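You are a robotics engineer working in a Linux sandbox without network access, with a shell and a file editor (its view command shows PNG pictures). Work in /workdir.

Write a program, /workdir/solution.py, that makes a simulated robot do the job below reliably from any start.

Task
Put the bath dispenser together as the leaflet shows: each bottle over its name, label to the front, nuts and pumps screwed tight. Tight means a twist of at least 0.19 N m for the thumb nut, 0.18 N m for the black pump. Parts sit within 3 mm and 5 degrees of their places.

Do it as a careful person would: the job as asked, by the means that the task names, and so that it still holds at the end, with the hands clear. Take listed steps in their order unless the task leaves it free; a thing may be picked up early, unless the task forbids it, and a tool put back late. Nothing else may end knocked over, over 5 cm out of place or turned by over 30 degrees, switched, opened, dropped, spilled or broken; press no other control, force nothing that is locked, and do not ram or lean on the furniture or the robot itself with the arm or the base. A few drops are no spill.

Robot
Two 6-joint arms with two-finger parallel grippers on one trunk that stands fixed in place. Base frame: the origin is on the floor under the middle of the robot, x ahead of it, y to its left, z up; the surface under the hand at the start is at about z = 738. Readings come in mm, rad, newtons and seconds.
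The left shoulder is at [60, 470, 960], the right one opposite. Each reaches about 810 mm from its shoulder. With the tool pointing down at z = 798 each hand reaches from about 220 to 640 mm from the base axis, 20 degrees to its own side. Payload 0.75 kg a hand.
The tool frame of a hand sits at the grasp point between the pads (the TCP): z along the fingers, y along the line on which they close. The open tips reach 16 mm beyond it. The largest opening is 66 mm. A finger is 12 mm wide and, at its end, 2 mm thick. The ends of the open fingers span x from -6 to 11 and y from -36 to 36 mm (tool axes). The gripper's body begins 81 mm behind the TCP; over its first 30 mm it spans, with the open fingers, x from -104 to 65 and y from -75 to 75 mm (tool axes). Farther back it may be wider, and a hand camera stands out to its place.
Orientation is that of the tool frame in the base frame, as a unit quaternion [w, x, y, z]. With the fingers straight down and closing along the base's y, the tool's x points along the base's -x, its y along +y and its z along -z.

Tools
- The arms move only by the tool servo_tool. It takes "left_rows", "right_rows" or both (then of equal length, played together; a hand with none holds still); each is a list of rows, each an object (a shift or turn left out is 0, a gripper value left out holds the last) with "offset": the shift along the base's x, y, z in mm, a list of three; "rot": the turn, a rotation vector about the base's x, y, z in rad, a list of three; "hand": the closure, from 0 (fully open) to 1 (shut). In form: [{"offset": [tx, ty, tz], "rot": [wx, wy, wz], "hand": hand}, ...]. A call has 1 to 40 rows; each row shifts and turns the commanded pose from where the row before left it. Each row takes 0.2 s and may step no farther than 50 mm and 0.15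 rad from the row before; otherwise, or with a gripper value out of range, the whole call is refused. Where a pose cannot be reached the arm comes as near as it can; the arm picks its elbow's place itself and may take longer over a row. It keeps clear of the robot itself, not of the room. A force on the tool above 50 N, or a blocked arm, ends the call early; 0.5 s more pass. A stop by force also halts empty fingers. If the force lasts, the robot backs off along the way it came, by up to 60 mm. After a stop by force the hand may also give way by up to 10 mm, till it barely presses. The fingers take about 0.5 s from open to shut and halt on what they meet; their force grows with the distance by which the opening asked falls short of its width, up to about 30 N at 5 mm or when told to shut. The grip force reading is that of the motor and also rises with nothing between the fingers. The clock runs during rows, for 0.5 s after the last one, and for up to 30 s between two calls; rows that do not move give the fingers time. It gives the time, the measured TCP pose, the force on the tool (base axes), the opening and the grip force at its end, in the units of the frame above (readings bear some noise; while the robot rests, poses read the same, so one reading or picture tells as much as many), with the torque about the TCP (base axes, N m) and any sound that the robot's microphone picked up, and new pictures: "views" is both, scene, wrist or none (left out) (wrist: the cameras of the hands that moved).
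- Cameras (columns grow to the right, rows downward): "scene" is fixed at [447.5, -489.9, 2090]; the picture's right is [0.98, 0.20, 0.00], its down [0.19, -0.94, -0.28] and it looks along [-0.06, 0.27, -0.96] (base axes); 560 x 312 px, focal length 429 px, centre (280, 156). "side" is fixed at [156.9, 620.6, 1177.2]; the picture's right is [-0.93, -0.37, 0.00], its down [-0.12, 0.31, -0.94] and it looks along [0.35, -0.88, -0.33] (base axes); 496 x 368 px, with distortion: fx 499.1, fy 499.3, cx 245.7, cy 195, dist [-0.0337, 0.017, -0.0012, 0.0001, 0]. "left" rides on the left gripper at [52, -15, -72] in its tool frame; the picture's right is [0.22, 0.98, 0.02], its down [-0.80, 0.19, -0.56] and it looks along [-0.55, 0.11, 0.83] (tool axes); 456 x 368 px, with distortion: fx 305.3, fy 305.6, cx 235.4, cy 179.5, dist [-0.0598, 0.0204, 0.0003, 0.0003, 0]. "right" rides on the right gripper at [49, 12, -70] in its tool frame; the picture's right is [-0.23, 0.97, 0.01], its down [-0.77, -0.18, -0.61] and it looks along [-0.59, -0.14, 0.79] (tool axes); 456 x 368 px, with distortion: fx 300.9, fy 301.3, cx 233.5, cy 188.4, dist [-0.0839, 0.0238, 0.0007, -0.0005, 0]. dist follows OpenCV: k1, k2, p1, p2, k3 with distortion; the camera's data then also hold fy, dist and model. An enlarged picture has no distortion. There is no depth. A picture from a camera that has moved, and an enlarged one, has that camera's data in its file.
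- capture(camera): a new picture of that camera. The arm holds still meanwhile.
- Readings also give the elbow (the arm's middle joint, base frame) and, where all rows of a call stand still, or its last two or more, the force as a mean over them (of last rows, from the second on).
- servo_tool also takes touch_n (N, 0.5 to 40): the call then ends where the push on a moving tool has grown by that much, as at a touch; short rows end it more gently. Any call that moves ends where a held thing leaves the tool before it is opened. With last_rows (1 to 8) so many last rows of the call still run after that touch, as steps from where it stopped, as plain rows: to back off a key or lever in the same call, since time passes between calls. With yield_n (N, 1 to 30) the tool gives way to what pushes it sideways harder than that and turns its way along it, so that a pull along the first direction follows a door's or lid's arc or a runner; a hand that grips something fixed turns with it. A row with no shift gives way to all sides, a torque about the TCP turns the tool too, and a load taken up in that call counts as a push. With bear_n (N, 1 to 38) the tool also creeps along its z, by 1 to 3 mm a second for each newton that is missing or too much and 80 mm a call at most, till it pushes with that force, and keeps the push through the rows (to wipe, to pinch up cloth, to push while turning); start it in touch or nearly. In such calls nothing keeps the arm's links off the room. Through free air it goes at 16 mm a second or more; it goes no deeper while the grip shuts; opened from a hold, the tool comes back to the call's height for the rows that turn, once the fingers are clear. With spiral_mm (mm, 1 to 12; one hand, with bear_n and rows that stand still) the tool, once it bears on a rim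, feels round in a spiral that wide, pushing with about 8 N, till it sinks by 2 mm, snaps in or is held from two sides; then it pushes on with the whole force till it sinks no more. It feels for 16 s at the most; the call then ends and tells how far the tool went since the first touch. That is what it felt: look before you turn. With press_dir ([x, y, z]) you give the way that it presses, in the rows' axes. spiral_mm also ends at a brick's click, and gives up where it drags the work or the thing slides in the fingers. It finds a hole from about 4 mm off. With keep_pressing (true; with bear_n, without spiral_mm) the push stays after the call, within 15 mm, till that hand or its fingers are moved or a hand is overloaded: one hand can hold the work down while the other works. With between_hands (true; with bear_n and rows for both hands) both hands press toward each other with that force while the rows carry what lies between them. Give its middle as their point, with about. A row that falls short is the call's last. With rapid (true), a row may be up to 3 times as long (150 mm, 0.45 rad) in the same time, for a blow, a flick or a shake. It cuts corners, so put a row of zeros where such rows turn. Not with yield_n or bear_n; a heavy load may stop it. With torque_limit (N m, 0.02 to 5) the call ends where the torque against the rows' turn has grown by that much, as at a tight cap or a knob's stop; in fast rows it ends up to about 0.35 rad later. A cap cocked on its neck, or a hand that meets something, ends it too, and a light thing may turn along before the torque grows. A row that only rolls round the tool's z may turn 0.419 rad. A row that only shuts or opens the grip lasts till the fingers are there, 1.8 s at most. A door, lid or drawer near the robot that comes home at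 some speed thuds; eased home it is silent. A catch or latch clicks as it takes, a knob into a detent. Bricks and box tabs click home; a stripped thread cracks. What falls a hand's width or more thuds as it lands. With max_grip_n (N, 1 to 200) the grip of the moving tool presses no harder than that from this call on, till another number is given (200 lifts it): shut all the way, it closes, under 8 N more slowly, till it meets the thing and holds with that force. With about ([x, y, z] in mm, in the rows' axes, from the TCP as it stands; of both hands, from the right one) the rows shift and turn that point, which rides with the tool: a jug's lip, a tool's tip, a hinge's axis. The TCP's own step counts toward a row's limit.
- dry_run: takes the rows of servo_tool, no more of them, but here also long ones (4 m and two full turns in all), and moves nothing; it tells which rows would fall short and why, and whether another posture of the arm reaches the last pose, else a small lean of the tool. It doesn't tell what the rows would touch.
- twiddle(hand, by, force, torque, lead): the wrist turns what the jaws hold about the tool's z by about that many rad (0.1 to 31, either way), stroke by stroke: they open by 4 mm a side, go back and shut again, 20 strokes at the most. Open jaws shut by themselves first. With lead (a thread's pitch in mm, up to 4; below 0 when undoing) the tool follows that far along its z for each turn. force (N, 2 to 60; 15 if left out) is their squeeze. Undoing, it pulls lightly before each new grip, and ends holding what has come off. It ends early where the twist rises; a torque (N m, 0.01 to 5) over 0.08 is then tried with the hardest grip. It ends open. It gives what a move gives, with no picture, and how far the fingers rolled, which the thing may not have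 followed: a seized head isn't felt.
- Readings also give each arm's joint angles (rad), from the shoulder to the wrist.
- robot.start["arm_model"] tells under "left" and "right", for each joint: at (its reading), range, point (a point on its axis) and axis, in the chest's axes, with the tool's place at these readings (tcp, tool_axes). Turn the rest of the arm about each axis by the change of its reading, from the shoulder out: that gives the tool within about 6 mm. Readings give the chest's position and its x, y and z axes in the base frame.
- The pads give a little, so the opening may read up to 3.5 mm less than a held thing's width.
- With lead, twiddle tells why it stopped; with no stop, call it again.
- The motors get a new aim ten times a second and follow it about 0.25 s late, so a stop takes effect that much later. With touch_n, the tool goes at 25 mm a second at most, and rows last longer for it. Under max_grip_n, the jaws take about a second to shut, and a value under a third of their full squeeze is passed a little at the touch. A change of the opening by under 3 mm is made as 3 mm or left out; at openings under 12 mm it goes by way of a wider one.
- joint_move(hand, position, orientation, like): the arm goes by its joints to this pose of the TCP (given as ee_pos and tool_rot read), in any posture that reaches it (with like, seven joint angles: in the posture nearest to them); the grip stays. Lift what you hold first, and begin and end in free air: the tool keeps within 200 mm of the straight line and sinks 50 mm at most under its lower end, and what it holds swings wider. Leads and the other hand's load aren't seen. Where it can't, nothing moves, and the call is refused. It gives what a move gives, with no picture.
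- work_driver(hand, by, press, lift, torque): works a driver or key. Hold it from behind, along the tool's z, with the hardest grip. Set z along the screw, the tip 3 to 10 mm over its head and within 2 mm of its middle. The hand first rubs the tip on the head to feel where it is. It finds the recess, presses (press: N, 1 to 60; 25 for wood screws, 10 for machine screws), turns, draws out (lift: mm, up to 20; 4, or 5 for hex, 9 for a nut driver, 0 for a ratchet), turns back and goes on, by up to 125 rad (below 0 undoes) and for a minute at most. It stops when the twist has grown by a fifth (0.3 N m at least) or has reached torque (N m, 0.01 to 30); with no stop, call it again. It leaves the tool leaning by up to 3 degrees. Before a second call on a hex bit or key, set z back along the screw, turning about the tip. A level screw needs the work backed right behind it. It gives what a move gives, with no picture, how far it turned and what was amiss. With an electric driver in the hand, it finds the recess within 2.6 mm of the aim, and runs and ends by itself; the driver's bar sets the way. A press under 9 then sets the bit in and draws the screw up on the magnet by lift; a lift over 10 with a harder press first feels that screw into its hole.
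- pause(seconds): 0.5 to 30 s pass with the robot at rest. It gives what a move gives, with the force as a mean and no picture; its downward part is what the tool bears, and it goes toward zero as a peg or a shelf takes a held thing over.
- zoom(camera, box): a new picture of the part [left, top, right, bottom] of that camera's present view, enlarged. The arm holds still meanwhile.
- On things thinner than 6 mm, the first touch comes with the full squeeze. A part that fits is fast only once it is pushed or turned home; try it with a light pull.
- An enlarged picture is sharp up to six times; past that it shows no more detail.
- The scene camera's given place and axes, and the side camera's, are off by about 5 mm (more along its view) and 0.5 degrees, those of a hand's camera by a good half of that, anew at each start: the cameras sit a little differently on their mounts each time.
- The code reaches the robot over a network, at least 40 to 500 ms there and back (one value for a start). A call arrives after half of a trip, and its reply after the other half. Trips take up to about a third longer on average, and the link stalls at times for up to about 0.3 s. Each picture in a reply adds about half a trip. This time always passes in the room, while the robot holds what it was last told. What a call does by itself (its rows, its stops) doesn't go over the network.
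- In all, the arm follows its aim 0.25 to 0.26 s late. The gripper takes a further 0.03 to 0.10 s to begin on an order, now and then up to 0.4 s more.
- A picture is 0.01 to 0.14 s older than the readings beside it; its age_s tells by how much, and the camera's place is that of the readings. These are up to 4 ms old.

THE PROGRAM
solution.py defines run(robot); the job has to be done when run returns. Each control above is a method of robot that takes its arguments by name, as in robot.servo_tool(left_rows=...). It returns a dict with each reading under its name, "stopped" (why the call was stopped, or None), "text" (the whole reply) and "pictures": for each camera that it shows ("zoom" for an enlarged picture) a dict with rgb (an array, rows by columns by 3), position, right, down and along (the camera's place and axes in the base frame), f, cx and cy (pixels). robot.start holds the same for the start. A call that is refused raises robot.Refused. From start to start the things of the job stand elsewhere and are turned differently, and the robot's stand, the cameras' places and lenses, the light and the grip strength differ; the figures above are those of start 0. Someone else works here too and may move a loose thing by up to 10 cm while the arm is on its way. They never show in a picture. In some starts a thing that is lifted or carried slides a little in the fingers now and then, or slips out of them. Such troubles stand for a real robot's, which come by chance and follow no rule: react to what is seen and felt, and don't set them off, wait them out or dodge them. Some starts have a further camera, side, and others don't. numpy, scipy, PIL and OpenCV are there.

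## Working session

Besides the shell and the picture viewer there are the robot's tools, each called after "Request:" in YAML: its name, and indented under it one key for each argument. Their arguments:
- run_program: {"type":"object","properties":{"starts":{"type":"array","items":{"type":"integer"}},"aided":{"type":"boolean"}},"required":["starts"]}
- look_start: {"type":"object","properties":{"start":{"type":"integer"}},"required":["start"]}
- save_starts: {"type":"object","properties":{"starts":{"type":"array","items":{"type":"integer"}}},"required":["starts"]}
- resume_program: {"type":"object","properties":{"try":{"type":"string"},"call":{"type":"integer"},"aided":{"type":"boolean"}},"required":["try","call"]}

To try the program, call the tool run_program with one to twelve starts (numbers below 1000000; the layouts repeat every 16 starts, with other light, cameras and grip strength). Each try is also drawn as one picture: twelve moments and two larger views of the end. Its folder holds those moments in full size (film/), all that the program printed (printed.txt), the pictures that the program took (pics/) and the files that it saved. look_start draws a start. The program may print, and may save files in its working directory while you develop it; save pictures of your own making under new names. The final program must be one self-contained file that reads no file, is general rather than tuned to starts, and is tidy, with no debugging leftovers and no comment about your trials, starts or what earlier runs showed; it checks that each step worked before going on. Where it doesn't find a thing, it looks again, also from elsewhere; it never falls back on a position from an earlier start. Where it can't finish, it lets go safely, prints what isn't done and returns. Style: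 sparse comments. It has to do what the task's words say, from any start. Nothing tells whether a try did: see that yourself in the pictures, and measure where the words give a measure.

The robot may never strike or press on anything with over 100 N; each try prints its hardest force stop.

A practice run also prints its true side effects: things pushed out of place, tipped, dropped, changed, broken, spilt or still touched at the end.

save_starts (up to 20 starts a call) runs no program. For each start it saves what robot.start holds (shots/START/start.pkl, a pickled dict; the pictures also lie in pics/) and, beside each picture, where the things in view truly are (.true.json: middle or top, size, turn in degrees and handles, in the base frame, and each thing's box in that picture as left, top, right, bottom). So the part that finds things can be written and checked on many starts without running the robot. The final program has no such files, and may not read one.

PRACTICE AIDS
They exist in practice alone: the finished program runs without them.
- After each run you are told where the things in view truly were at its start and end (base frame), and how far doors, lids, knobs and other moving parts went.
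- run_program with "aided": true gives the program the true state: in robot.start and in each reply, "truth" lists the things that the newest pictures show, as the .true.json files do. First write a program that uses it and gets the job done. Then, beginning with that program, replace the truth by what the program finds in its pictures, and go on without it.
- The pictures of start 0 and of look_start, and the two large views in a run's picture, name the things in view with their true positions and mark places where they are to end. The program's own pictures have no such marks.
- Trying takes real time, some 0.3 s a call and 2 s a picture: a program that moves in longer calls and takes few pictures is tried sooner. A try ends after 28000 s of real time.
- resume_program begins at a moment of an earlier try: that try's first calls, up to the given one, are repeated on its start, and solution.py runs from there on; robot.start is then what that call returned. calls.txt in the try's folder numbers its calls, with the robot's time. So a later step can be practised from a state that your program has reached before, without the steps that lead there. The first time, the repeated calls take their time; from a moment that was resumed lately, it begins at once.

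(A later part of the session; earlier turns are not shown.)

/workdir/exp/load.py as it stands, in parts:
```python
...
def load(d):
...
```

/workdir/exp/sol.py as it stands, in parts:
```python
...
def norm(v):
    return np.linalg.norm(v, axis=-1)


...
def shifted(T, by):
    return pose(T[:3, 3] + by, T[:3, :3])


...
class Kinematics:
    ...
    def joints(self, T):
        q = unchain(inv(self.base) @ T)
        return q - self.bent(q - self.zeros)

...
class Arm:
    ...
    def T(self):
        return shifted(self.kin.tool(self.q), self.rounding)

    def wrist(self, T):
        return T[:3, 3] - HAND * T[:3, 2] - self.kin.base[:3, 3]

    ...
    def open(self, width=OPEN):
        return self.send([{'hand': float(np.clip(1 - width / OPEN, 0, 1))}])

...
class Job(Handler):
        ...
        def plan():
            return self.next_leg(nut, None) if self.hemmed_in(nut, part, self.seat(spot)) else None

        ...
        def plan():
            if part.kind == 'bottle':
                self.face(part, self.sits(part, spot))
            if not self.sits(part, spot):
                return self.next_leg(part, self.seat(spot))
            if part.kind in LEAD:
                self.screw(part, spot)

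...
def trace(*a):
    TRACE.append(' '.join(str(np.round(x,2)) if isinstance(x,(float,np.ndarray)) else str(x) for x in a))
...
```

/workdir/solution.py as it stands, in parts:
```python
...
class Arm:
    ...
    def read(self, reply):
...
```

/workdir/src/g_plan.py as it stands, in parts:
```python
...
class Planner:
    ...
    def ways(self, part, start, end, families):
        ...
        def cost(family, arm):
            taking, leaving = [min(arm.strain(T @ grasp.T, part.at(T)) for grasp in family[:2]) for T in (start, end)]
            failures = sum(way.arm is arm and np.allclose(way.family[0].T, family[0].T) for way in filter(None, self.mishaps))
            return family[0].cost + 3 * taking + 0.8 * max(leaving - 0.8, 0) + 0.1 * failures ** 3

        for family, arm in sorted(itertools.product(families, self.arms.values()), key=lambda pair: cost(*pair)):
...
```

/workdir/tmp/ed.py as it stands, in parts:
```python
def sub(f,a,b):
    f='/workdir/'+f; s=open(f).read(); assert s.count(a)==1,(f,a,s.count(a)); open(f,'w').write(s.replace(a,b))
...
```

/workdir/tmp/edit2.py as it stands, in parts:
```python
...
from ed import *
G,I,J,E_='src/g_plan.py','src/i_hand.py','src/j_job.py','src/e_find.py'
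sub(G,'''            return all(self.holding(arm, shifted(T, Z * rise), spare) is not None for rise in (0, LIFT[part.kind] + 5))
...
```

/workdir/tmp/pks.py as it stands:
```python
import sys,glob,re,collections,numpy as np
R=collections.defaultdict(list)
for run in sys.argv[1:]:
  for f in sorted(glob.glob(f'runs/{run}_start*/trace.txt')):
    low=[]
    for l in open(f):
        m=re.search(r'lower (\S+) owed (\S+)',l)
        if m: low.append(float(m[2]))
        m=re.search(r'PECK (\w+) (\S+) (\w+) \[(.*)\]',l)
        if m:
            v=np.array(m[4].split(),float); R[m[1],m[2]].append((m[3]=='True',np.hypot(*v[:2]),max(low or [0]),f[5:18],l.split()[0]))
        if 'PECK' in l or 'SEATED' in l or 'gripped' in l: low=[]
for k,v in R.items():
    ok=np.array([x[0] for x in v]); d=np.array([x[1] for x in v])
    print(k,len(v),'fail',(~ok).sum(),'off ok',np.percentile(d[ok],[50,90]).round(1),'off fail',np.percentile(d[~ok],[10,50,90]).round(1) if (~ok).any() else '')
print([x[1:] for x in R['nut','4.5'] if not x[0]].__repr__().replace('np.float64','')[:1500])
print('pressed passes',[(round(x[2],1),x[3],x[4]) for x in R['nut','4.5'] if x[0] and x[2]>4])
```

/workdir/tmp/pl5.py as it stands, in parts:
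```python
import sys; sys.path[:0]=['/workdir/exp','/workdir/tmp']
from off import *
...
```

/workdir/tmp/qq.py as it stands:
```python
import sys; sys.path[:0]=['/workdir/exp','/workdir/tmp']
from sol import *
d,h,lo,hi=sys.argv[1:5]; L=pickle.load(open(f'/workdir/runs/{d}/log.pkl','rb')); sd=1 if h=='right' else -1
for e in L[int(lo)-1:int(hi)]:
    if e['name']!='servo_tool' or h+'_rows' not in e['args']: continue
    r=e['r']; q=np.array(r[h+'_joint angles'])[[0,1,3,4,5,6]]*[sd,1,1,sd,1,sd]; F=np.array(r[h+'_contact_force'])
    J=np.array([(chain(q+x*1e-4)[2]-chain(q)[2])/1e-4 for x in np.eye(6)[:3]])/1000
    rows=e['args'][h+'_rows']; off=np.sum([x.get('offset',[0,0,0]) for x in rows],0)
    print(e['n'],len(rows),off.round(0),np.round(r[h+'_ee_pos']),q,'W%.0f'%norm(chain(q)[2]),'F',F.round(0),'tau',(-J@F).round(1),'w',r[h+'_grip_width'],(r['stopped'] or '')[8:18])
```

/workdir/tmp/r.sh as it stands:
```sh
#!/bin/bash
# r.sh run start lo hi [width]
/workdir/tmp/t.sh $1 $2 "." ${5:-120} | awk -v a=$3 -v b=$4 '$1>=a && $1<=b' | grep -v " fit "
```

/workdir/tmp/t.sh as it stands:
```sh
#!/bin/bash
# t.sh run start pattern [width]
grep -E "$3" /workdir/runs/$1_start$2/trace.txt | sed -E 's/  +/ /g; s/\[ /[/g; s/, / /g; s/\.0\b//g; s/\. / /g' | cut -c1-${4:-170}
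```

```bash
cd /workdir; tmp/t.sh 037 1047 'LEG|TROUBLE|REFOUND|!! [^N]' 150 | grep -v "torque" | head -30; cat runs/037_start*/trace.txt | grep NUTSLIP | cut -d' ' -f4- | tr '\n' ' '; python3 tmp/pks.py 037
```

```text
106 143 LEG bottle left lean 0 w 48.83 [0 0 83.09] [555.89 295.04 741.27] [304.87 4.27 740.05] tilt [0 0.] margin 8
120 205 !! stopped in row 30 (left hand): the force on the tool passed its limit at 50 N (the readings are from after the stop); the commanded pose is
132 221 LEG bottle left lean 35 w 48.83 [0 0 85.7] [302.67 5.27 740.13] [539.04 46.68 755.29] tilt [0 0.] margin 8
153 261 !! stopped in row 3 (left hand): the force on the tool passed its limit at 50 N (the readings are from after the stop); the commanded pose is 
154 263 !! stopped in row 5 (left hand): the force on the tool passed its limit at 50 N (the readings are from after the stop); the commanded pose is 
154 263 TROUBLE in carry the arm was stopped on its way
155 265 !! stopped in row 4 (left hand): the force on the tool passed its limit at 50 N (the readings are from after the stop); the commanded pose is 
156 266 !! stopped in row 4 (left hand): the force on the tool passed its limit at 50 N (the readings are from after the stop); the commanded pose is 
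156 266 TROUBLE the arm was stopped on its way
183 319 REFOUND bottle 0.56 3 [533.2 48.85 824.01] 0 0
198 361 LEG bottle left lean 5 w 48.83 [0 0 83.55] [521.59 364.89 741.27] [309.27 -29.87 740.05] tilt [0 0.] margin 8
223 409 LEG bottle right lean 25 w 48.83 [0 0 85.13] [309.13 -31.01 740.12] [527.18 -22.42 755.43] tilt [0 0.] margin 8
268 488 LEG bottle left lean 0 w 48.83 [0 0 83.09] [391.02 171.13 741.28] [309.27 30.13 740.05] tilt [0 0.] margin 8
294 534 LEG bottle right lean 25 w 48.83 [0 0 85.13] [307.78 29 740.12] [515.05 -91.51 755.44] tilt [0 0.] margin 8
349 631 LEG plate left lean 35 w 54.69 [108.41 -3.36 1.49] [654.56 79.4 751.54] [334.89 -14.76 741.27] tilt [0 0.] margin 8
373 685 LEG plate right lean 20 w 42.97 [-25.39 0 5.19] [333.71 -16.9 741.29] [527.09 -22.21 859.21] tilt [0 0.] margin 8
427 764 LEG nut right lean -5 w 24.42 [0 0 8.01] [450.41 -218.79 741.27] [305.03 -15 741.27] tilt [0 0.] margin 8
453 819 LEG nut left lean 15 w 24.42 [0 0 8.18] [303.76 -11.67 741.28] [546.35 95.89 869.55] tilt [0 0.] margin 8
686 1255 LEG nut right lean -20 w 24.42 [0 0 8.22] [657.01 -205.65 741.27] [508.24 -139.98 869.51] tilt [0 0.] margin 5
834 1584 LEG pump right lean 45 w 31.25 [0 0 8.8] [415.75 -335.18 843.89] [537.68 47.95 875.37] tilt [0 0.] margin 8
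1067 2163 LEG pump right lean 30 w 31.25 [0 0 9.16] [487.32 -315.58 843.88] [526.58 -21.79 875.38] tilt [0 0.] margin 8
1291 2702 LEG pump right lean 20 w 31.25 [0 0 9.2] [557.8 -296.21 843.88] [515.36 -90.55 875.39] tilt [0 0.] margin 8
[ 0.4 -0.5 -0.1  0.2  0.1  0. ] [-0.7  0.1  0.4 -0.3 -0.5  0. ] [-0.3 -0.1 -0.1 -0.   0.   0. ] [ 1.   0.7 -0.5  0.1 -0.4 -0. ] [ 0.2  0.   0.1 -0.3 -0.3 -0. ] [ 0.9  0.7 -0.1 -0.1 -0.1 -0. ] [-0.4 -0.1  0.4 -0.   0.6  0. ] [-0.7  0.1  0.3  0.2  0.5 -0. ] [-0.1 -0.   0.1  0.1  0.   0. ] [-0.   0.2  0.   0.4 -0.5  0. ] [ 0.4 -0.3 -0.3 -0.4 -0.2 -0. ] [-1.4  0.1  0.  -0.1 -0.3  0. ] [-0.3  0.5  0.4  0.4  0.6  0. ] [ 0.3 -0.2  0.2 -0.3 -0.1 -0. ] [-0.3  0.1 -0.7  0.  -0.1  0. ] [-0.   0.1 -0.4  0.2 -0.5 -0. ] [ 0.2 -0.4 -0.1 -0.1 -0.2  0. ] [ 0.3 -0.3 -0.4  0.2  0.1  0. ] [-0.4  0.2  0.  -0.   0.4  0. ] [ 0.2  0.9 -0.3  0.2 -0.   0. ] [-0.4  0.3  0.3 -0.2 -0.6  0. ] [ 0.3  0.4  0.3 -0.2  0.6 -0. ] [ 0.1  0.  -0.2 -0.1 -0.1 -0. ] [-0.1 -0.   0.1 -0.   0.4  0. ] ('bottle', '25.2') 37 fail 2 off ok [1.5 2.2] off fail [2.5 3.  3.5]
('plate', '27.1') 13 fail 1 off ok [1.6 2.5] off fail [1.8 1.8 1.8]
('plate', '15.0') 12 fail 0 off ok [1.  1.5] off fail 
('nut', '4.5') 25 fail 1 off ok [0.5 1. ] off fail [2.9 2.9 2.9]
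('pump', '99.1') 36 fail 0 off ok [1.1 2.4] off fail 
('pump', '10.6') 37 fail 1 off ok [1.5 3.1] off fail [2.8 2.8 2.8]
[((2.906888370749727), 11.7, '037_start1034', '573')]
pressed passes [(8.6, '037_start1032', '397'), (8.0, '037_start1034', '585'), (4.3, '037_start1035', '419'), (6.6, '037_start1038', '469'), (6.0, '037_start1047', '483'), (4.5, '037_start1063', '445')]
```

```bash
cd /workdir && python3 tmp/qq.py 037_start1047 left 117 122 | cut -c1-170;  python3 tmp/qq.py 037_start1047 left 143 165 | cut -c1-170; tmp/r.sh 037 1047 143 165 130 | grep -v "  fit\|label\|!!"
```

```text
117 7 [ 4.  0. 59.] [556. 301. 867.] [-0.32  0.71  1.13 -0.02  1.33 -0.25] W540 F [  7.  -2. -14.] tau [-0.  -8.1 -3.4] w 47.0 
120 32 [-252. -294.    9.] [321.  -0. 853.] [-1.06  0.81  1.   -0.01  1.39 -1.09] W558 F [-7. 14. -6.] tau [-0.2 -1.7 -2.8] w 47.0 in row 30 
121 10 [-12.   5.  47.] [313.   5. 886.] [-1.06  0.68  1.13 -0.02  1.32 -1.09] W541 F [ 14. -23.  -8.] tau [-0.6 -7.8 -0.6] w 47.0 
143 7 [-0. -1. 54.] [299.  14. 866.] [-1.3   0.59  1.47  0.66  1.05 -1.68] W487 F [  1.  -4. -15.] tau [-0.1 -7.5 -3.3] w 47.3 
146 39 [233.  39.  24.] [534.  47. 904.] [-0.55  1.02  0.55 -0.6   1.38  1.2 ] W596 F [-25.  14.  -6.] tau [ 0.5 -0.5 -1.8] w 47.3 
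147 2 [ 11.  11. -11.] [546.  60. 893.] [-0.53  1.06  0.52 -0.61  1.39  1.23] W598 F [-20.  12.  -5.] tau [ 0.  -0.8 -1.5] w 47.3 
152 6 [-0. -4. 16.] [544.  56. 879.] [-0.53  1.06  0.56 -0.61  1.35  1.24] W596 F [ 42. -24. -12.] tau [ -0.5 -10.8  -2.8] w 47.3 
153 3 [0. 0. 6.] [544.  57. 877.] [-0.53  1.06  0.56 -0.6   1.35  1.24] W596 F [-22.  12.  -4.] tau [ 0.5 -0.7 -1.7] w 47.0 in row 3 (
154 5 [ 3. -3. 37.] [544.  57. 878.] [-0.53  1.06  0.56 -0.6   1.35  1.23] W596 F [-22.  12.  -5.] tau [ 0.4 -0.8 -1.8] w 47.0 in row 5 (
155 39 [-210.  -47.   24.] [543.  57. 873.] [-0.53  1.06  0.58 -0.6   1.33  1.26] W595 F [-22.  11.  -5.] tau [ 1.  -1.  -1.9] w 47.0 in row 4 (
156 39 [-76.  12.  50.] [543.  57. 872.] [-0.53  1.05  0.59 -0.59  1.33  1.26] W594 F [-23.  12.  -5.] tau [ 0.8 -0.9 -2. ] w 47.0 in row 4 (
158 3 [-1.  0. -8.] [543.  57. 867.] [-0.53  1.05  0.61 -0.6   1.31  1.27] W593 F [ 7. -4. -0.] tau [ 0.1 -0.8  0.1] w 47.0 
159 3 [-1.  1. -8.] [543.  57. 864.] [-0.53  1.06  0.61 -0.6   1.31  1.27] W593 F [ 1. -1.  0.] tau [0.4 0.  0.1] w 47.0 
160 3 [-1.  1. -8.] [544.  58. 857.] [-0.53  1.07  0.59 -0.6   1.31  1.27] W594 F [ 3. -3.  1.] tau [0.7 0.4 0.5] w 47.0 
161 3 [-1.  1. -8.] [544.  58. 856.] [-0.53  1.08  0.59 -0.61  1.31  1.27] W594 F [-17.  10.   6.] tau [-0.   4.8  1.3] w 47.3 
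162 3 [-1.  1. -8.] [544.  58. 856.] [-0.53  1.08  0.59 -0.61  1.31  1.28] W594 F [ 9. -5. 13.] tau [-0.2  7.2  4.3] w 47.3 
163 2 [ 4. -2. 23.] [544.  58. 856.] [-0.53  1.09  0.58 -0.6   1.32  1.27] W595 F [-20.   9.  -4.] tau [ 1.4 -1.  -1.8] w 47.0 
164 1 [0 0 0] [544.  58. 856.] [-0.53  1.09  0.57 -0.6   1.33  1.26] W595 F [-8.  5. -1.] tau [-0.  -0.3 -0.7] w 63.0 
165 6 [ 2. 15. 69.] [543.  71. 908.] [-0.51  1.    0.58 -0.59  1.41  1.23] W595 F [ 6. -4. -7.] tau [ 0.  -4.9 -2.1] w 63.0 
143 241 WEIGHT 6.02 6.18 28.05
145 241 locate bottle 0.63 [0.7 -0.5 1.1 -0.3 0 -0.3]
145 241 LOW 22
149 254 locate bottle 0.63 [-0.4 -0.4 0.6 -0.2 0.1 -0.1]
151 254 locate stand 0.71 [0.2 -0.2 0.1 -0 -0 0.1]
151 254 settle 5 -7.3
152 259 settle 4.6 6.4
154 263 TROUBLE in carry the arm was stopped on its way
154 263 LOW None
156 266 TROUBLE the arm was stopped on its way
157 266 spy pic#75 []
158 268 lower 122.3 owed 3.1 [7.1 -4.3 -0.4]
159 270 lower 119.1 owed 7.9 [1 -1.4 0.2]
160 271 lower 112.2 owed 9 [3.3 -3.4 1.2]
161 273 lower 111.1 owed 15.8 [-16.7 9.9 6.2]
162 274 lower 110.8 owed 23.5 [9.4 -5.2 13.2]
```

```bash
cd /workdir && cat tmp/plan.py; cat > tmp/fw.py <<'EOF'
# greatest force reading by wrist distance, with/without load
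import sys,glob,pickle,numpy as np,collections
sys.path[:0]=['/workdir/exp']
R=collections.defaultdict(list)
for run in sys.argv[1:]:
  for d in sorted(glob.glob(f'runs/{run}_start*')):
    L=pickle.load(open(d+'/log.pkl','rb')); legs=[(int(l.split()[0]),l.split()[3]) for l in open(d+'/trace.txt') if ' LEG ' in l]
    for e in L:
        if e['name']!='servo_tool': continue
        h='left' if 'left_rows' in e['args'] else 'right'; r=e['r']; q=r[h+'_joint angles']
        W=np.sqrt(305.85**2+300**2+2*305.85*300*np.cos(q[3]-0.196))
        k=([x[1] for x in legs if x[0]<e['n']] or ['cal'])[-1]
        R[k,int(max(W,560)//8*8)].append((np.linalg.norm(r[h+'_contact_force']),d[-4:],'force' in str(r['stopped'])))
for k in sorted(R):
    f=np.array([x[0] for x in R[k]]); print(k,len(f),np.percentile(f,[50,95,100]).round(),sum(x[2] for x in R[k]),sorted({int(x[1])%16 for x in R[k] if x[0]>42}))
EOF
python3 tmp/fw.py 030 036 037
```

```text
import sys; sys.path[:0]=['/workdir/exp']
from off import *
SEED=int(os.environ.get('SEED',0)); ONLY=os.environ.get('ONLY','bnp')
def bring(P,t,goal,out):
    s=t.kind[:2]+':'
    for n in P.every('nut') if t.kind not in LEAD else []:
        if P.hemmed_in(n,t,goal): bring(P,n,None,out)
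    for leg in range(4):
        try: w=P.next_leg(t,goal); a,g,to=w.arm,w.grasp,w.end
        except Failed:
            s+='FAIL'; t.T=t.T if goal is None else goal; break
        s+='%s%d'%(a.name[0].upper(),round(np.degrees(g.lean)))+('n' if t.kind=='bottle' and g.width<30 else '')+('@%d'%abs(apply(g.T,(PAD_X,0,13))[0])+'h'*g.in_hole+('D%d'%norm(to[:3,3]-t.place))*(g.lift==0)+'s'*int(abs(g.T[2,1])>.01) if t.kind=='plate' else '')+'!'*MARGINS.index(P.margin)
        try:
            a.q=a.kin.joints(t.T@g.T); a.held,a.grip,a.width=t,inv(g.T),g.width; a.rounding=0*Z
            h=P.haul(a) if t.kind=='bottle' and a.strain(a.T) else 0*Z
            a.q=a.kin.joints(shifted(t.T@g.T,Z*g.lift+h))
            if norm(h): s+='H%d'%norm(h)
            if a.strain(a.T)>.05: s+='S%.1f'%a.strain(a.T)
            if g.lift:
                t.T=a.T@a.grip; G=shifted(to@g.T,Z*(g.lift+4)); t1=time.time(); p=P.low_route(a,G); t1=time.time()-t1; o=P.route(a,G)
                def stat(p):
                    Q=np.array([a.q]+list(p)); c=np.array([(a.kin.tool(q)@a.grip)[:3,3] for q in Q]); d=norm(np.diff(c,axis=0)); return '%d/%d'%(d.sum(),(d*(c[1:,2]-P.table)).sum()/d.sum())
                if os.environ.get('LOW'): s+='[%s>%s %.0fs]'%(stat(o),p and stat(p),t1)
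        except Failed: s+='NOROUTE'
        a.held=None; t.T=to
        if goal is None or norm(to[:3,3]-goal[:3,3])<1: break
    out.append(s)
def screw(P,t,turns,out):
    sw=P.sweeps(t); a=None; tot=0; L=[]
    try:
        while tot<turns*2*PI and len(L)<40:
            (a,l,_),ys=w=P.long_stroke(t,sw,a); d=min(ys[0]-ys[-1],turns*2*PI-tot+.01); tot+=d; t.T=t.T@pose(R=rot(-Z*d)); L.append((a.name[0].upper(),round(np.degrees(l))))
    except Failed: out[-1]+='STUCK'
    for k in (-1,1):
        s2,y2=P.short_stroke(t,sw,w[0],k); out[-1]+='<%s%d,%d,%d>'%(s2.arm.name[0],round(np.degrees(s2.lean)),len(y2),norm(s2.arm.wrist(pose(t.place)@round_grasp(t,y2.mean(),s2.lean).T))) if os.environ.get('SHORT') else ''
    out[-1]+='(%d%s%d)'%(len(L),''.join(sorted({x[0] for x in L})),max([x[1] for x in L]+[0])); t.T=shifted(t.T,-5*Z)
for i in map(int,sys.argv[1:]):
    rng=np.random.default_rng(SEED*100+i)
    P=world(i); K=lambda k:[t for t in P.things if t.kind==k]; S=K('stand')[0]; out=[]; t0=time.time(); at=lambda *p: pose(S.point(p),S.T[:3,:3])
    if SEED:
        for t in P.things:
            if t.kind in('block','pump','rest'): continue
            for _ in range(30):
                n=t.at(shifted(turned(t.T,Z*rng.uniform(-1,1)*(3 if t.kind=='bottle' else .15),t.place),np.r_[rng.uniform(-25,25,2),0]))
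                if all(o.distance(n.surface()).min()>22 and n.distance(o.surface()).min()>22 for o in P.besides(t) if o.kind!='rest'):
                    if t.kind=='plate': K('rest')[0].T=n.T@inv(t.T)@K('rest')[0].T
                    t.T=n.T; break
    for b,x in zip(sorted(K('bottle'),key=lambda t:t.name)[::-1] if not SEED else rng.permutation(K('bottle')),(-72,0,72)):
        if 'b' in ONLY: bring(P,b,at(x,0,FLOOR),out)
        else: b.T=at(x,0,FLOOR)
    bring(P,K('plate')[0],at(0,0,POST_TOP),out)
    if 'n' in ONLY:
        for t,x in zip(sorted(K('nut'),key=lambda t:t.place[0]),(-STUD_X,STUD_X)): bring(P,t,at(x,0,NUT_SET),out); screw(P,t,6,out)
    if 'p' in ONLY:
        for t,x in zip(sorted(K('pump'),key=lambda t:t.place[0]),(-72,0,72)): bring(P,t,at(x,0,FLOOR+PUMP_SET),out); screw(P,t,rng.uniform(1.7,2.7),out)
    print(i,*out,'%.0fs'%(time.time()-t0),flush=True)
('bottle', 560) 3443 [ 7. 19. 46.] 1 [1]
('bottle', 568) 198 [13. 25. 27.] 0 []
('bottle', 576) 166 [15. 26. 28.] 0 []
('bottle', 584) 257 [15. 28. 30.] 0 []
('bottle', 592) 128 [16. 29. 50.] 5 [7]
('cal', 560) 1147 [13. 20. 23.] 0 []
('cal', 568) 287 [21. 28. 30.] 0 []
('cal', 576) 64 [26. 30. 30.] 0 []
('cal', 584) 148 [22. 27. 28.] 0 []
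('cal', 592) 126 [24. 27. 28.] 0 []
('nut', 560) 4175 [10. 23. 27.] 0 []
('nut', 568) 408 [15. 28. 29.] 0 []
('nut', 576) 1459 [22. 30. 34.] 0 []
('nut', 584) 2464 [23. 31. 35.] 0 []
('nut', 592) 33 [21. 28. 28.] 0 []
('plate', 560) 1390 [11. 21. 28.] 0 []
('plate', 568) 246 [16. 24. 32.] 0 []
('plate', 576) 343 [16. 30. 33.] 0 []
('plate', 584) 174 [17. 32. 36.] 0 []
('plate', 592) 61 [18. 37. 37.] 0 []
('pump', 560) 6292 [ 9. 22. 28.] 0 []
('pump', 568) 600 [15. 27. 30.] 0 []
('pump', 576) 1717 [19. 30. 33.] 0 []
('pump', 584) 2031 [20. 30. 36.] 0 []
('pump', 592) 371 [23. 28. 33.] 0 []
```

```bash
cd /workdir && cp -r src tmp/src037 && python3 - <<'EOF'
import sys; sys.path[:0]=['/workdir/tmp']
from ed import *
sub('tmp/plan.py',"        try:\n            a.q=a.kin.joints(t.T@g.T)","        s+='w%d'%max(norm(a.wrist(shifted(T@g.T,Z*g.lift))) for T in (t.T,to)) if t.kind=='bottle' else ''\n        try:\n            a.q=a.kin.joints(t.T@g.T)")
EOF
python3 build.py - && ONLY=b tmp/par.sh tmp/plan.py | sed 's/bo://g; s/ pl:.*//' > tmp/before.txt
python3 - <<'EOF'
import sys; sys.path[:0]=['/workdir/tmp']
from ed import *
sub('src/g_plan.py','''            return family[0].cost + 3 * taking + 0.8 * max(leaving - 0.8, 0) + 0.1 * failures ** 3
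''','''            stretch = max(norm(arm.wrist(shifted(T @ family[0].T, Z * family[0].lift))) for T in (start, end))
            stiff = (max(stretch - 575, 0) / 17) ** 2 * (part.kind == 'bottle')
            return family[0].cost + 3 * taking + 0.8 * max(leaving - 0.8, 0) + 0.6 * stiff + 0.1 * failures ** 3
''')
EOF
python3 build.py - && ONLY=b tmp/par.sh tmp/plan.py | sed 's/bo://g; s/ pl:.*//' > tmp/after.txt; diff tmp/before.txt tmp/after.txt | grep '^[<>]' | sort -k2,2n -s; echo; grep -E 'w5(8[5-9]|9)' tmp/after.txt
```

```text
< 0 L35w541H60R0w582 R0w546 L0w532R0w554
> 0 L35w541H60R5w569 R0w546 L0w532R0w554
< 1 L50w526H60R25w569 L0w559R0w583 L0w574R0w547
> 1 L50w526H60R25w569 L0w559R5w571 L0w574R0w547
< 2 L-40w569 L30w562 L25w574R0w588
> 2 L-40w569 L30w562 L25w574R5w575
< 3 R30w566 L0w575R5w586 L0w570R0w542
> 3 R30w566 L0w572R10w571 L0w570R0w542
< 5 L-25w587H59R5w590 L0w570R0w559 L0w526R0w560
> 5 L-25w587H59R10w579 L0w570R0w559 L0w526R0w560
< 6 L0w579 L50w512H10L15w590 L0w558R30w586
> 6 L0w575 L50w512H10L20w573 L0w558R35w581
< 7 L0w565L35w590 L0w572R30w581 L0w520R10w586
> 7 L0w572L40w583 L0w572R30w581 L0w520R15w572
< 11 L40w585 L35w512R25w568 L0w563R0w581
> 11 L45w579 L35w512R25w568 L0w563R5w572
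< 13 L-35w525H50L20w562 L5w543R10w573 L0w575R0w550
> 13 L-35w525H50L20w562 L5w543R10w573 L0w571R0w550
< 14 L0w528R15w589 L55nw577H60S1.0R0w577 R10w554 nu:R10
> 14 L0w528R20w574 L55nw577H60S1.0R0w577 R10w554 nu:R10
< 15 L0w588 L15w591 L0w511R0w583
> 15 L5w577 L20w578 L0w530R5w575

5 L-25w587H59R10w579 L0w570R0w559 L0w526R0w560
```

```bash
cd /workdir && python3 - <<'EOF'
import sys; sys.path[:0]=['/workdir/tmp']
from ed import *
sub('src/g_plan.py','''            stiff = (max(stretch - 575, 0) / 17) ** 2 * (part.kind == 'bottle')
            return family[0].cost + 3 * taking + 0.8 * max(leaving - 0.8, 0) + 0.6 * stiff + 0.1 * failures ** 3
''','''            straight_arm = (max(stretch - 575, 0) / 22) ** 2 * (part.kind == 'bottle')
            return family[0].cost + 3 * taking + 0.8 * max(leaving - 0.8, 0) + straight_arm + 0.1 * failures ** 3
''')
EOF
python3 build.py && grep -n "trace\|#D\|spy\|note(\|open(\|pickle" solution.py | grep -v "arm.open\|def open"; awk 'length>130{print FNR": "length}' solution.py; grep -n "#" solution.py | grep -v -- "-----"; grep -n "print(" solution.py; md5sum solution.py
```

```text
491:# Proportions of the parts, which all share one scale. Fronts face local -y; a pump's spout points along local x.
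498:LABEL_LINES = (85, 1.6, 0.45), (75, 0.8, 0.5), (65, 1.8, 1.0), (42.5, 1.3, 0.3)  # height, size, darkness
521:WEIGHTS, HEAVIEST = dict(bottle=5.1, plate=2.65), 8.0  # N, on the safe side
700:# In degrees: the range and step of the yaws of a standing thing; the tilts and rolls of a fallen one.
913:SHOULDER_JOINT, SHOULDER_STRENGTH = np.eye(6)[1], 12.45  # N m
1047:        # A torque limit acts about the axis of a call's first row.
1656:# bearing and radius of the wrist, height, lean, side lean and turn of the tool
1758:# For a part and what takes it: the heights above its seat at which it has to pass an edge, and the points that must fit.
1769:SNUG, FREE, FIRM, TIGHT = 0.13, 0.17, 0.24, 0.33  # N m as read, with up to 0.14 of friction
2221:                print('Trying again:', trouble)
2263:        print('The dispenser is assembled.')
2265:        print(f'Not done: {trouble}. Still to be fitted:', ', '.join(ORDER[len(job.done):]))
c4dcf5f1fbe4fd4406436e05a2d9a97d  solution.py
```

Request:
run_program:
  starts: [1040,1041,1042,1045,1046,1051,1053,1054,1055,1059,1060,1079]

```text
start 1040: the program ran to its end; ended at 2196 s after 1100 calls; force stops 0; side effects: none; picture: runs/038_start1040/film.png
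truly, at the start (base frame, mm): shampoo bottle middle [562.0, 59.0, 803.0], turned -111.0 degrees; conditioner bottle middle [339.0, -11.0, 803.0], turned -92.0 degrees; body wash bottle middle [427.0, 109.0, 803.0], turned -106.0 degrees; locking plate middle [595.0, -132.0, 752.0], turned -105.0 degrees; thumb nut middle [319.0, -216.0, 746.0], turned -80.0 degrees; thumb nut middle [576.0, -348.0, 746.0], turned -93.0 degrees; black pump middle [368.0, -433.0, 818.0], turned 4.0 degrees; black pump middle [441.0, -428.0, 818.0], turned 4.0 degrees; black pump middle [514.0, -423.0, 818.0], turned 4.0 degrees; pump block middle [441.0, -420.0, 789.0], turned -86.0 degrees; slate dispenser stand middle [468.0, -154.0, 805.0], turned -96.0 degrees; plate rest middle [590.0, -133.0, 744.0], turned -92.0 degrees
truly, at the end (base frame, mm): shampoo bottle middle [474.0, -83.0, 817.0], turned -98.0 degrees; conditioner bottle middle [468.0, -154.0, 817.0], turned -98.0 degrees; body wash bottle middle [461.0, -224.0, 817.0], turned -98.0 degrees; locking plate middle [467.0, -154.0, 858.0], turned -96.0 degrees; thumb nut middle [479.0, -35.0, 868.0], turned -148.0 degrees; thumb nut middle [456.0, -273.0, 868.0], turned -23.0 degrees; black pump middle [469.0, -89.0, 844.0], turned -40.0 degrees; black pump middle [463.0, -148.0, 844.0], turned -140.0 degrees; black pump middle [456.0, -218.0, 844.0], turned -145.0 degrees
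The dispenser is assembled.

start 1041: the program ran to its end; ended at 3264 s after 1445 calls; force stops 0; side effects: none; picture: runs/038_start1041/film.png
truly, at the start (base frame, mm): shampoo bottle middle [636.0, 143.0, 808.0], turned -92.0 degrees; conditioner bottle middle [545.0, 273.0, 808.0], turned -67.0 degrees; body wash bottle middle [379.0, 121.0, 808.0], turned -179.0 degrees; locking plate middle [596.0, -80.0, 754.0], turned -97.0 degrees; thumb nut middle [358.0, -300.0, 748.0], turned -58.0 degrees; thumb nut middle [492.0, -284.0, 748.0], turned -99.0 degrees; black pump middle [443.0, -405.0, 824.0], turned 8.0 degrees; black pump middle [519.0, -395.0, 824.0], turned 8.0 degrees; black pump middle [595.0, -384.0, 824.0], turned 8.0 degrees; pump block middle [518.0, -387.0, 794.0], turned -82.0 degrees; slate dispenser stand middle [478.0, -83.0, 810.0], turned -107.0 degrees
truly, at the end (base frame, mm): shampoo bottle middle [503.0, -14.0, 822.0], turned -111.0 degrees; conditioner bottle middle [480.0, -84.0, 822.0], turned -111.0 degrees; body wash bottle middle [456.0, -154.0, 822.0], turned -111.0 degrees; locking plate middle [480.0, -84.0, 865.0], turned -109.0 degrees; thumb nut middle [520.0, 34.0, 876.0], turned -163.0 degrees; thumb nut middle [439.0, -202.0, 876.0], turned -162.0 degrees; black pump middle [507.0, -22.0, 851.0], turned 26.0 degrees; black pump middle [474.0, -90.0, 851.0], turned -41.0 degrees; black pump middle [454.0, -146.0, 851.0], turned -167.0 degrees
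Trying again: the fingers missed the plate
Trying again: the plate cannot be found
The dispenser is assembled.

start 1042: the program ran to its end; ended at 2117 s after 1322 calls; force stops 0; side effects: none; picture: runs/038_start1042/film.png
truly, at the start (base frame, mm): shampoo bottle middle [498.0, 332.0, 807.0], turned 118.0 degrees; conditioner bottle middle [418.0, 191.0, 807.0], turned 36.0 degrees; body wash bottle middle [577.0, 183.0, 807.0], turned 47.0 degrees; locking plate middle [668.0, -75.0, 755.0], turned -79.0 degrees; thumb nut middle [417.0, -189.0, 749.0], turned -62.0 degrees; thumb nut middle [483.0, -221.0, 749.0], turned -88.0 degrees; black pump middle [434.0, -308.0, 823.0], turned -11.0 degrees; black pump middle [507.0, -323.0, 823.0], turned -11.0 degrees; black pump middle [580.0, -337.0, 823.0], turned -11.0 degrees; slate dispenser stand middle [498.0, 0.0, 809.0], turned -113.0 degrees; pump block middle [509.0, -315.0, 793.0], turned -101.0 degrees
truly, at the end (base frame, mm): shampoo bottle middle [526.0, 65.0, 821.0], turned -115.0 degrees; conditioner bottle middle [498.0, -1.0, 821.0], turned -115.0 degrees; body wash bottle middle [470.0, -67.0, 821.0], turned -115.0 degrees; locking plate middle [499.0, -2.0, 863.0], turned -113.0 degrees; thumb nut middle [546.0, 111.0, 874.0], turned 22.0 degrees; thumb nut middle [451.0, -113.0, 874.0], turned 2.0 degrees; black pump middle [521.0, 70.0, 849.0], turned -132.0 degrees; black pump middle [492.0, 3.0, 849.0], turned -123.0 degrees; black pump middle [476.0, -72.0, 849.0], turned 52.0 degrees
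Trying again: the plate slipped out of the fingers
The dispenser is assembled.

start 1045: the program ran to its end; ended at 1833 s after 1178 calls; force stops 0; side effects: none; picture: runs/038_start1045/film.png
truly, at the start (base frame, mm): shampoo bottle middle [597.0, 70.0, 809.0], turned -138.0 degrees; conditioner bottle middle [535.0, 178.0, 809.0], turned -102.0 degrees; body wash bottle middle [368.0, 116.0, 809.0], turned 87.0 degrees; locking plate middle [596.0, -119.0, 759.0], turned -88.0 degrees; thumb nut middle [370.0, -250.0, 753.0], turned -95.0 degrees; thumb nut middle [453.0, -302.0, 753.0], turned -137.0 degrees; black pump middle [338.0, -382.0, 823.0], turned -17.0 degrees; black pump middle [404.0, -407.0, 823.0], turned -21.0 degrees; black pump middle [471.0, -433.0, 823.0], turned -21.0 degrees; pump block middle [407.0, -400.0, 795.0], turned -111.0 degrees; slate dispenser stand middle [468.0, -108.0, 810.0], turned -82.0 degrees; plate rest middle [594.0, -117.0, 751.0], turned -99.0 degrees
truly, at the end (base frame, mm): shampoo bottle middle [459.0, -39.0, 822.0], turned -84.0 degrees; conditioner bottle middle [469.0, -107.0, 822.0], turned -84.0 degrees; body wash bottle middle [479.0, -174.0, 822.0], turned -84.0 degrees; locking plate middle [468.0, -108.0, 862.0], turned -82.0 degrees; thumb nut middle [452.0, 8.0, 872.0], turned -105.0 degrees; thumb nut middle [486.0, -221.0, 872.0], turned 132.0 degrees; black pump middle [466.0, -40.0, 848.0], turned 82.0 degrees; black pump middle [476.0, -108.0, 848.0], turned 79.0 degrees; black pump middle [486.0, -176.0, 848.0], turned 79.0 degrees
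The dispenser is assembled.

start 1046: the program ran to its end; ended at 2368 s after 1336 calls; force stops 0; side effects: none; picture: runs/038_start1046/film.png
truly, at the start (base frame, mm): shampoo bottle middle [426.0, 269.0, 806.0], turned -83.0 degrees; conditioner bottle middle [662.0, 243.0, 806.0], turned 100.0 degrees; body wash bottle middle [524.0, 323.0, 806.0], turned 25.0 degrees; locking plate middle [644.0, -56.0, 756.0], turned 100.0 degrees; thumb nut middle [371.0, -192.0, 750.0], turned -79.0 degrees; thumb nut middle [493.0, -177.0, 750.0], turned -132.0 degrees; black pump middle [463.0, -271.0, 821.0], turned -9.0 degrees; black pump middle [534.0, -282.0, 821.0], turned -9.0 degrees; black pump middle [604.0, -293.0, 821.0], turned -9.0 degrees; pump block middle [535.0, -274.0, 793.0], turned -99.0 degrees; slate dispenser stand middle [486.0, 12.0, 807.0], turned -71.0 degrees
truly, at the end (base frame, mm): shampoo bottle middle [463.0, 78.0, 819.0], turned -73.0 degrees; conditioner bottle middle [486.0, 13.0, 819.0], turned -72.0 degrees; body wash bottle middle [508.0, -52.0, 819.0], turned -73.0 degrees; locking plate middle [485.0, 13.0, 859.0], turned 109.0 degrees; thumb nut middle [448.0, 123.0, 869.0], turned -143.0 degrees; thumb nut middle [523.0, -97.0, 869.0], turned 137.0 degrees; black pump middle [468.0, 83.0, 845.0], turned 135.0 degrees; black pump middle [492.0, 17.0, 845.0], turned 125.0 degrees; black pump middle [505.0, -59.0, 845.0], turned -21.0 degrees
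The dispenser is assembled.

start 1051: the program ran to its end; ended at 2831 s after 1286 calls; force stops 0; side effects: none; picture: runs/038_start1051/film.png
truly, at the start (base frame, mm): shampoo bottle middle [444.0, 94.0, 800.0], turned -117.0 degrees; conditioner bottle middle [597.0, 217.0, 800.0], turned -65.0 degrees; body wash bottle middle [497.0, 385.0, 800.0], turned 54.0 degrees; locking plate middle [632.0, -80.0, 748.0], turned -109.0 degrees; thumb nut middle [397.0, -229.0, 742.0], turned -82.0 degrees; thumb nut middle [493.0, -231.0, 742.0], turned -118.0 degrees; black pump middle [341.0, -312.0, 815.0], turned -20.0 degrees; black pump middle [411.0, -338.0, 815.0], turned -20.0 degrees; black pump middle [481.0, -364.0, 815.0], turned -16.0 degrees; pump block middle [414.0, -331.0, 786.0], turned -110.0 degrees; slate dispenser stand middle [518.0, -45.0, 801.0], turned -99.0 degrees
truly, at the end (base frame, mm): shampoo bottle middle [528.0, 26.0, 814.0], turned -101.0 degrees; conditioner bottle middle [517.0, -44.0, 814.0], turned -101.0 degrees; body wash bottle middle [507.0, -115.0, 814.0], turned -101.0 degrees; locking plate middle [516.0, -44.0, 855.0], turned -99.0 degrees; thumb nut middle [536.0, 75.0, 866.0], turned -138.0 degrees; thumb nut middle [499.0, -164.0, 866.0], turned -83.0 degrees; black pump middle [536.0, 27.0, 841.0], turned 94.0 degrees; black pump middle [525.0, -42.0, 841.0], turned 105.0 degrees; black pump middle [499.0, -117.0, 841.0], turned -78.0 degrees
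The dispenser is assembled.

start 1053: the program ran to its end; ended at 2208 s after 1143 calls; force stops 0; side effects: none; picture: runs/038_start1053/film.png
truly, at the start (base frame, mm): shampoo bottle middle [612.0, 149.0, 814.0], turned -108.0 degrees; conditioner bottle middle [503.0, 152.0, 814.0], turned -118.0 degrees; body wash bottle middle [358.0, 211.0, 814.0], turned -51.0 degrees; locking plate middle [587.0, -117.0, 760.0], turned 60.0 degrees; thumb nut middle [379.0, -166.0, 754.0], turned -179.0 degrees; thumb nut middle [467.0, -240.0, 754.0], turned -58.0 degrees; black pump middle [432.0, -358.0, 830.0], turned -17.0 degrees; black pump middle [506.0, -380.0, 830.0], turned -17.0 degrees; black pump middle [579.0, -402.0, 830.0], turned -17.0 degrees; pump block middle [508.0, -372.0, 800.0], turned -107.0 degrees; slate dispenser stand middle [461.0, -50.0, 816.0], turned -89.0 degrees; plate rest middle [582.0, -116.0, 752.0], turned -92.0 degrees
truly, at the end (base frame, mm): shampoo bottle middle [459.0, 23.0, 828.0], turned -90.0 degrees; conditioner bottle middle [460.0, -51.0, 828.0], turned -89.0 degrees; body wash bottle middle [462.0, -124.0, 828.0], turned -91.0 degrees; locking plate middle [460.0, -51.0, 871.0], turned 91.0 degrees; thumb nut middle [458.0, 75.0, 882.0], turned 95.0 degrees; thumb nut middle [464.0, -175.0, 882.0], turned -19.0 degrees; black pump middle [459.0, 32.0, 857.0], turned -179.0 degrees; black pump middle [458.0, -59.0, 857.0], turned -13.0 degrees; black pump middle [459.0, -131.0, 857.0], turned -22.0 degrees
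Trying again: the plate slipped out of the fingers
The dispenser is assembled.

start 1054: the program ran to its end; ended at 2695 s after 1604 calls; force stops 0; side effects: none; picture: runs/038_start1054/film.png
truly, at the start (base frame, mm): shampoo bottle middle [508.0, 214.0, 798.0], turned -55.0 degrees; conditioner bottle middle [665.0, 33.0, 798.0], turned 122.0 degrees; body wash bottle middle [392.0, 3.0, 798.0], turned 70.0 degrees; locking plate middle [590.0, -244.0, 749.0], turned 65.0 degrees; thumb nut middle [466.0, -345.0, 743.0], turned -123.0 degrees; thumb nut middle [403.0, -199.0, 743.0], turned -88.0 degrees; black pump middle [378.0, -427.0, 812.0], turned -16.0 degrees; black pump middle [446.0, -446.0, 812.0], turned -16.0 degrees; black pump middle [513.0, -465.0, 812.0], turned -16.0 degrees; pump block middle [448.0, -439.0, 785.0], turned -106.0 degrees; slate dispenser stand middle [521.0, -140.0, 799.0], turned -108.0 degrees; plate rest middle [593.0, -243.0, 741.0], turned -104.0 degrees
truly, at the end (base frame, mm): shampoo bottle middle [544.0, -75.0, 811.0], turned -111.0 degrees; conditioner bottle middle [522.0, -139.0, 811.0], turned -111.0 degrees; body wash bottle middle [500.0, -203.0, 811.0], turned -111.0 degrees; locking plate middle [522.0, -139.0, 850.0], turned 71.0 degrees; thumb nut middle [559.0, -30.0, 860.0], turned 2.0 degrees; thumb nut middle [485.0, -247.0, 860.0], turned 154.0 degrees; black pump middle [538.0, -78.0, 837.0], turned -64.0 degrees; black pump middle [530.0, -137.0, 837.0], turned 102.0 degrees; black pump middle [508.0, -202.0, 837.0], turned 98.0 degrees
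Trying again: the plate slipped out of the fingers
Trying again: the plate does not go in
The dispenser is assembled.

start 1055: the program ran to its end; ended at 2359 s after 1170 calls; force stops 0; side effects: none; picture: runs/038_start1055/film.png
truly, at the start (base frame, mm): shampoo bottle middle [570.0, 239.0, 799.0], turned -65.0 degrees; conditioner bottle middle [512.0, 416.0, 799.0], turned 124.0 degrees; body wash bottle middle [375.0, 164.0, 799.0], turned 46.0 degrees; locking plate middle [608.0, 50.0, 752.0], turned 88.0 degrees; thumb nut middle [487.0, -242.0, 745.0], turned -69.0 degrees; thumb nut middle [454.0, -182.0, 745.0], turned -115.0 degrees; black pump middle [605.0, -297.0, 814.0], turned 39.0 degrees; black pump middle [660.0, -254.0, 814.0], turned 39.0 degrees; black pump middle [714.0, -210.0, 814.0], turned 39.0 degrees; slate dispenser stand middle [468.0, 7.0, 801.0], turned -96.0 degrees; plate rest middle [609.0, 52.0, 744.0], turned -108.0 degrees
truly, at the end (base frame, mm): shampoo bottle middle [472.0, 73.0, 812.0], turned -98.0 degrees; conditioner bottle middle [466.0, 7.0, 812.0], turned -97.0 degrees; body wash bottle middle [460.0, -59.0, 812.0], turned -98.0 degrees; locking plate middle [466.0, 8.0, 851.0], turned 85.0 degrees; thumb nut middle [456.0, -105.0, 861.0], turned 82.0 degrees; thumb nut middle [476.0, 119.0, 861.0], turned 50.0 degrees; black pump middle [479.0, 76.0, 838.0], turned 111.0 degrees; black pump middle [472.0, 12.0, 838.0], turned 128.0 degrees; black pump middle [467.0, -57.0, 838.0], turned 107.0 degrees
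The dispenser is assembled.

start 1059: the program ran to its end; ended at 2092 s after 1235 calls; force stops 0; side effects: none; picture: runs/038_start1059/film.png
truly, at the start (base frame, mm): shampoo bottle middle [352.0, 32.0, 814.0], turned -113.0 degrees; conditioner bottle middle [530.0, 339.0, 814.0], turned -124.0 degrees; body wash bottle middle [542.0, 212.0, 814.0], turned 120.0 degrees; locking plate middle [602.0, -56.0, 764.0], turned -107.0 degrees; thumb nut middle [340.0, -161.0, 757.0], turned -79.0 degrees; thumb nut middle [369.0, -211.0, 757.0], turned -56.0 degrees; black pump middle [394.0, -385.0, 829.0], turned 4.0 degrees; black pump middle [467.0, -380.0, 829.0], turned 4.0 degrees; black pump middle [540.0, -375.0, 829.0], turned 4.0 degrees; pump block middle [467.0, -373.0, 801.0], turned -86.0 degrees; slate dispenser stand middle [481.0, -64.0, 816.0], turned -106.0 degrees
truly, at the end (base frame, mm): shampoo bottle middle [503.0, 1.0, 828.0], turned -109.0 degrees; conditioner bottle middle [483.0, -66.0, 828.0], turned -109.0 degrees; body wash bottle middle [462.0, -133.0, 828.0], turned -109.0 degrees; locking plate middle [482.0, -65.0, 869.0], turned -107.0 degrees; thumb nut middle [518.0, 48.0, 879.0], turned 99.0 degrees; thumb nut middle [448.0, -179.0, 879.0], turned 85.0 degrees; black pump middle [507.0, -6.0, 855.0], turned 29.0 degrees; black pump middle [489.0, -70.0, 855.0], turned 59.0 degrees; black pump middle [469.0, -136.0, 855.0], turned 64.0 degrees
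The dispenser is assembled.

start 1060: the program ran to its end; ended at 2168 s after 1296 calls; force stops 0; side effects: none; picture: runs/038_start1060/film.png
truly, at the start (base frame, mm): shampoo bottle middle [513.0, 313.0, 814.0], turned -68.0 degrees; conditioner bottle middle [568.0, 248.0, 814.0], turned -58.0 degrees; body wash bottle middle [400.0, 34.0, 814.0], turned 82.0 degrees; locking plate middle [613.0, 11.0, 761.0], turned -73.0 degrees; thumb nut middle [615.0, -174.0, 755.0], turned -25.0 degrees; thumb nut middle [526.0, -239.0, 755.0], turned -67.0 degrees; black pump middle [444.0, -362.0, 830.0], turned 4.0 degrees; black pump middle [522.0, -357.0, 830.0], turned 11.0 degrees; black pump middle [597.0, -351.0, 830.0], turned 4.0 degrees; pump block middle [520.0, -348.0, 800.0], turned -86.0 degrees; slate dispenser stand middle [510.0, -36.0, 816.0], turned -82.0 degrees
truly, at the end (base frame, mm): shampoo bottle middle [499.0, 38.0, 829.0], turned -84.0 degrees; conditioner bottle middle [510.0, -35.0, 829.0], turned -82.0 degrees; body wash bottle middle [520.0, -108.0, 829.0], turned -84.0 degrees; locking plate middle [509.0, -34.0, 872.0], turned -82.0 degrees; thumb nut middle [528.0, -159.0, 883.0], turned 121.0 degrees; thumb nut middle [491.0, 89.0, 883.0], turned -98.0 degrees; black pump middle [496.0, 46.0, 857.0], turned -162.0 degrees; black pump middle [507.0, -28.0, 857.0], turned -157.0 degrees; black pump middle [527.0, -103.0, 857.0], turned 124.0 degrees
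The dispenser is assembled.

start 1079: the program ran to its end; ended at 2783 s after 1504 calls; force stops 0; side effects: none; picture: runs/038_start1079/film.png
truly, at the start (base frame, mm): shampoo bottle middle [555.0, 299.0, 807.0], turned -6.0 degrees; conditioner bottle middle [521.0, 369.0, 807.0], turned -54.0 degrees; body wash bottle middle [392.0, 174.0, 807.0], turned -94.0 degrees; locking plate middle [655.0, 85.0, 756.0], turned 81.0 degrees; thumb nut middle [454.0, -215.0, 749.0], turned -121.0 degrees; thumb nut middle [660.0, -200.0, 749.0], turned -87.0 degrees; black pump middle [422.0, -338.0, 822.0], turned 16.0 degrees; black pump middle [493.0, -318.0, 822.0], turned 10.0 degrees; black pump middle [564.0, -298.0, 822.0], turned 16.0 degrees; pump block middle [491.0, -311.0, 793.0], turned -74.0 degrees; slate dispenser stand middle [530.0, -18.0, 808.0], turned -99.0 degrees; plate rest middle [655.0, 81.0, 748.0], turned -92.0 degrees
truly, at the end (base frame, mm): shampoo bottle middle [539.0, 51.0, 820.0], turned -101.0 degrees; conditioner bottle middle [529.0, -18.0, 820.0], turned -101.0 degrees; body wash bottle middle [518.0, -88.0, 820.0], turned -101.0 degrees; locking plate middle [528.0, -18.0, 861.0], turned 81.0 degrees; thumb nut middle [547.0, 100.0, 872.0], turned -27.0 degrees; thumb nut middle [510.0, -136.0, 872.0], turned 168.0 degrees; black pump middle [546.0, 47.0, 847.0], turned 59.0 degrees; black pump middle [536.0, -18.0, 847.0], turned 92.0 degrees; black pump middle [516.0, -95.0, 847.0], turned -12.0 degrees
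Trying again: the bottle cannot be set down as it is held
The dispenser is assembled.
```

```bash
cd /workdir && md5sum solution.py && wc solution.py && python3 -c "import ast;ast.parse(open('solution.py').read());print('ok')" && grep -nE "open\(|pickle|np\.load|imread|truth|#D" solution.py | head; ls runs | grep ^038; for d in runs/038_*; do echo == $d; cat $d/printed.txt | head -20; done
```

```text
c4dcf5f1fbe4fd4406436e05a2d9a97d  solution.py
  2269  14182 113527 solution.py
ok
1162:    def open(self, width=OPEN):
1730:        arm.open()
1844:        arm.open(grasp.opening)
1953:        arm.open(opening_for(arm.width))
2030:                    arm.open(opening)
2039:            arm.open(opening)
038_start1040
038_start1041
038_start1042
038_start1045
038_start1046
038_start1051
038_start1053
038_start1054
038_start1055
038_start1059
038_start1060
038_start1079
== runs/038_start1040
The dispenser is assembled.
== runs/038_start1041
Trying again: the fingers missed the plate
Trying again: the plate cannot be found
The dispenser is assembled.
== runs/038_start1042
Trying again: the plate slipped out of the fingers
The dispenser is assembled.
== runs/038_start1045
The dispenser is assembled.
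== runs/038_start1046
The dispenser is assembled.
== runs/038_start1051
The dispenser is assembled.
== runs/038_start1053
Trying again: the plate slipped out of the fingers
The dispenser is assembled.
== runs/038_start1054
Trying again: the plate slipped out of the fingers
Trying again: the plate does not go in
The dispenser is assembled.
== runs/038_start1055
The dispenser is assembled.
== runs/038_start1059
The dispenser is assembled.
== runs/038_start1060
The dispenser is assembled.
== runs/038_start1079
Trying again: the bottle cannot be set down as it is held
The dispenser is assembled.
```

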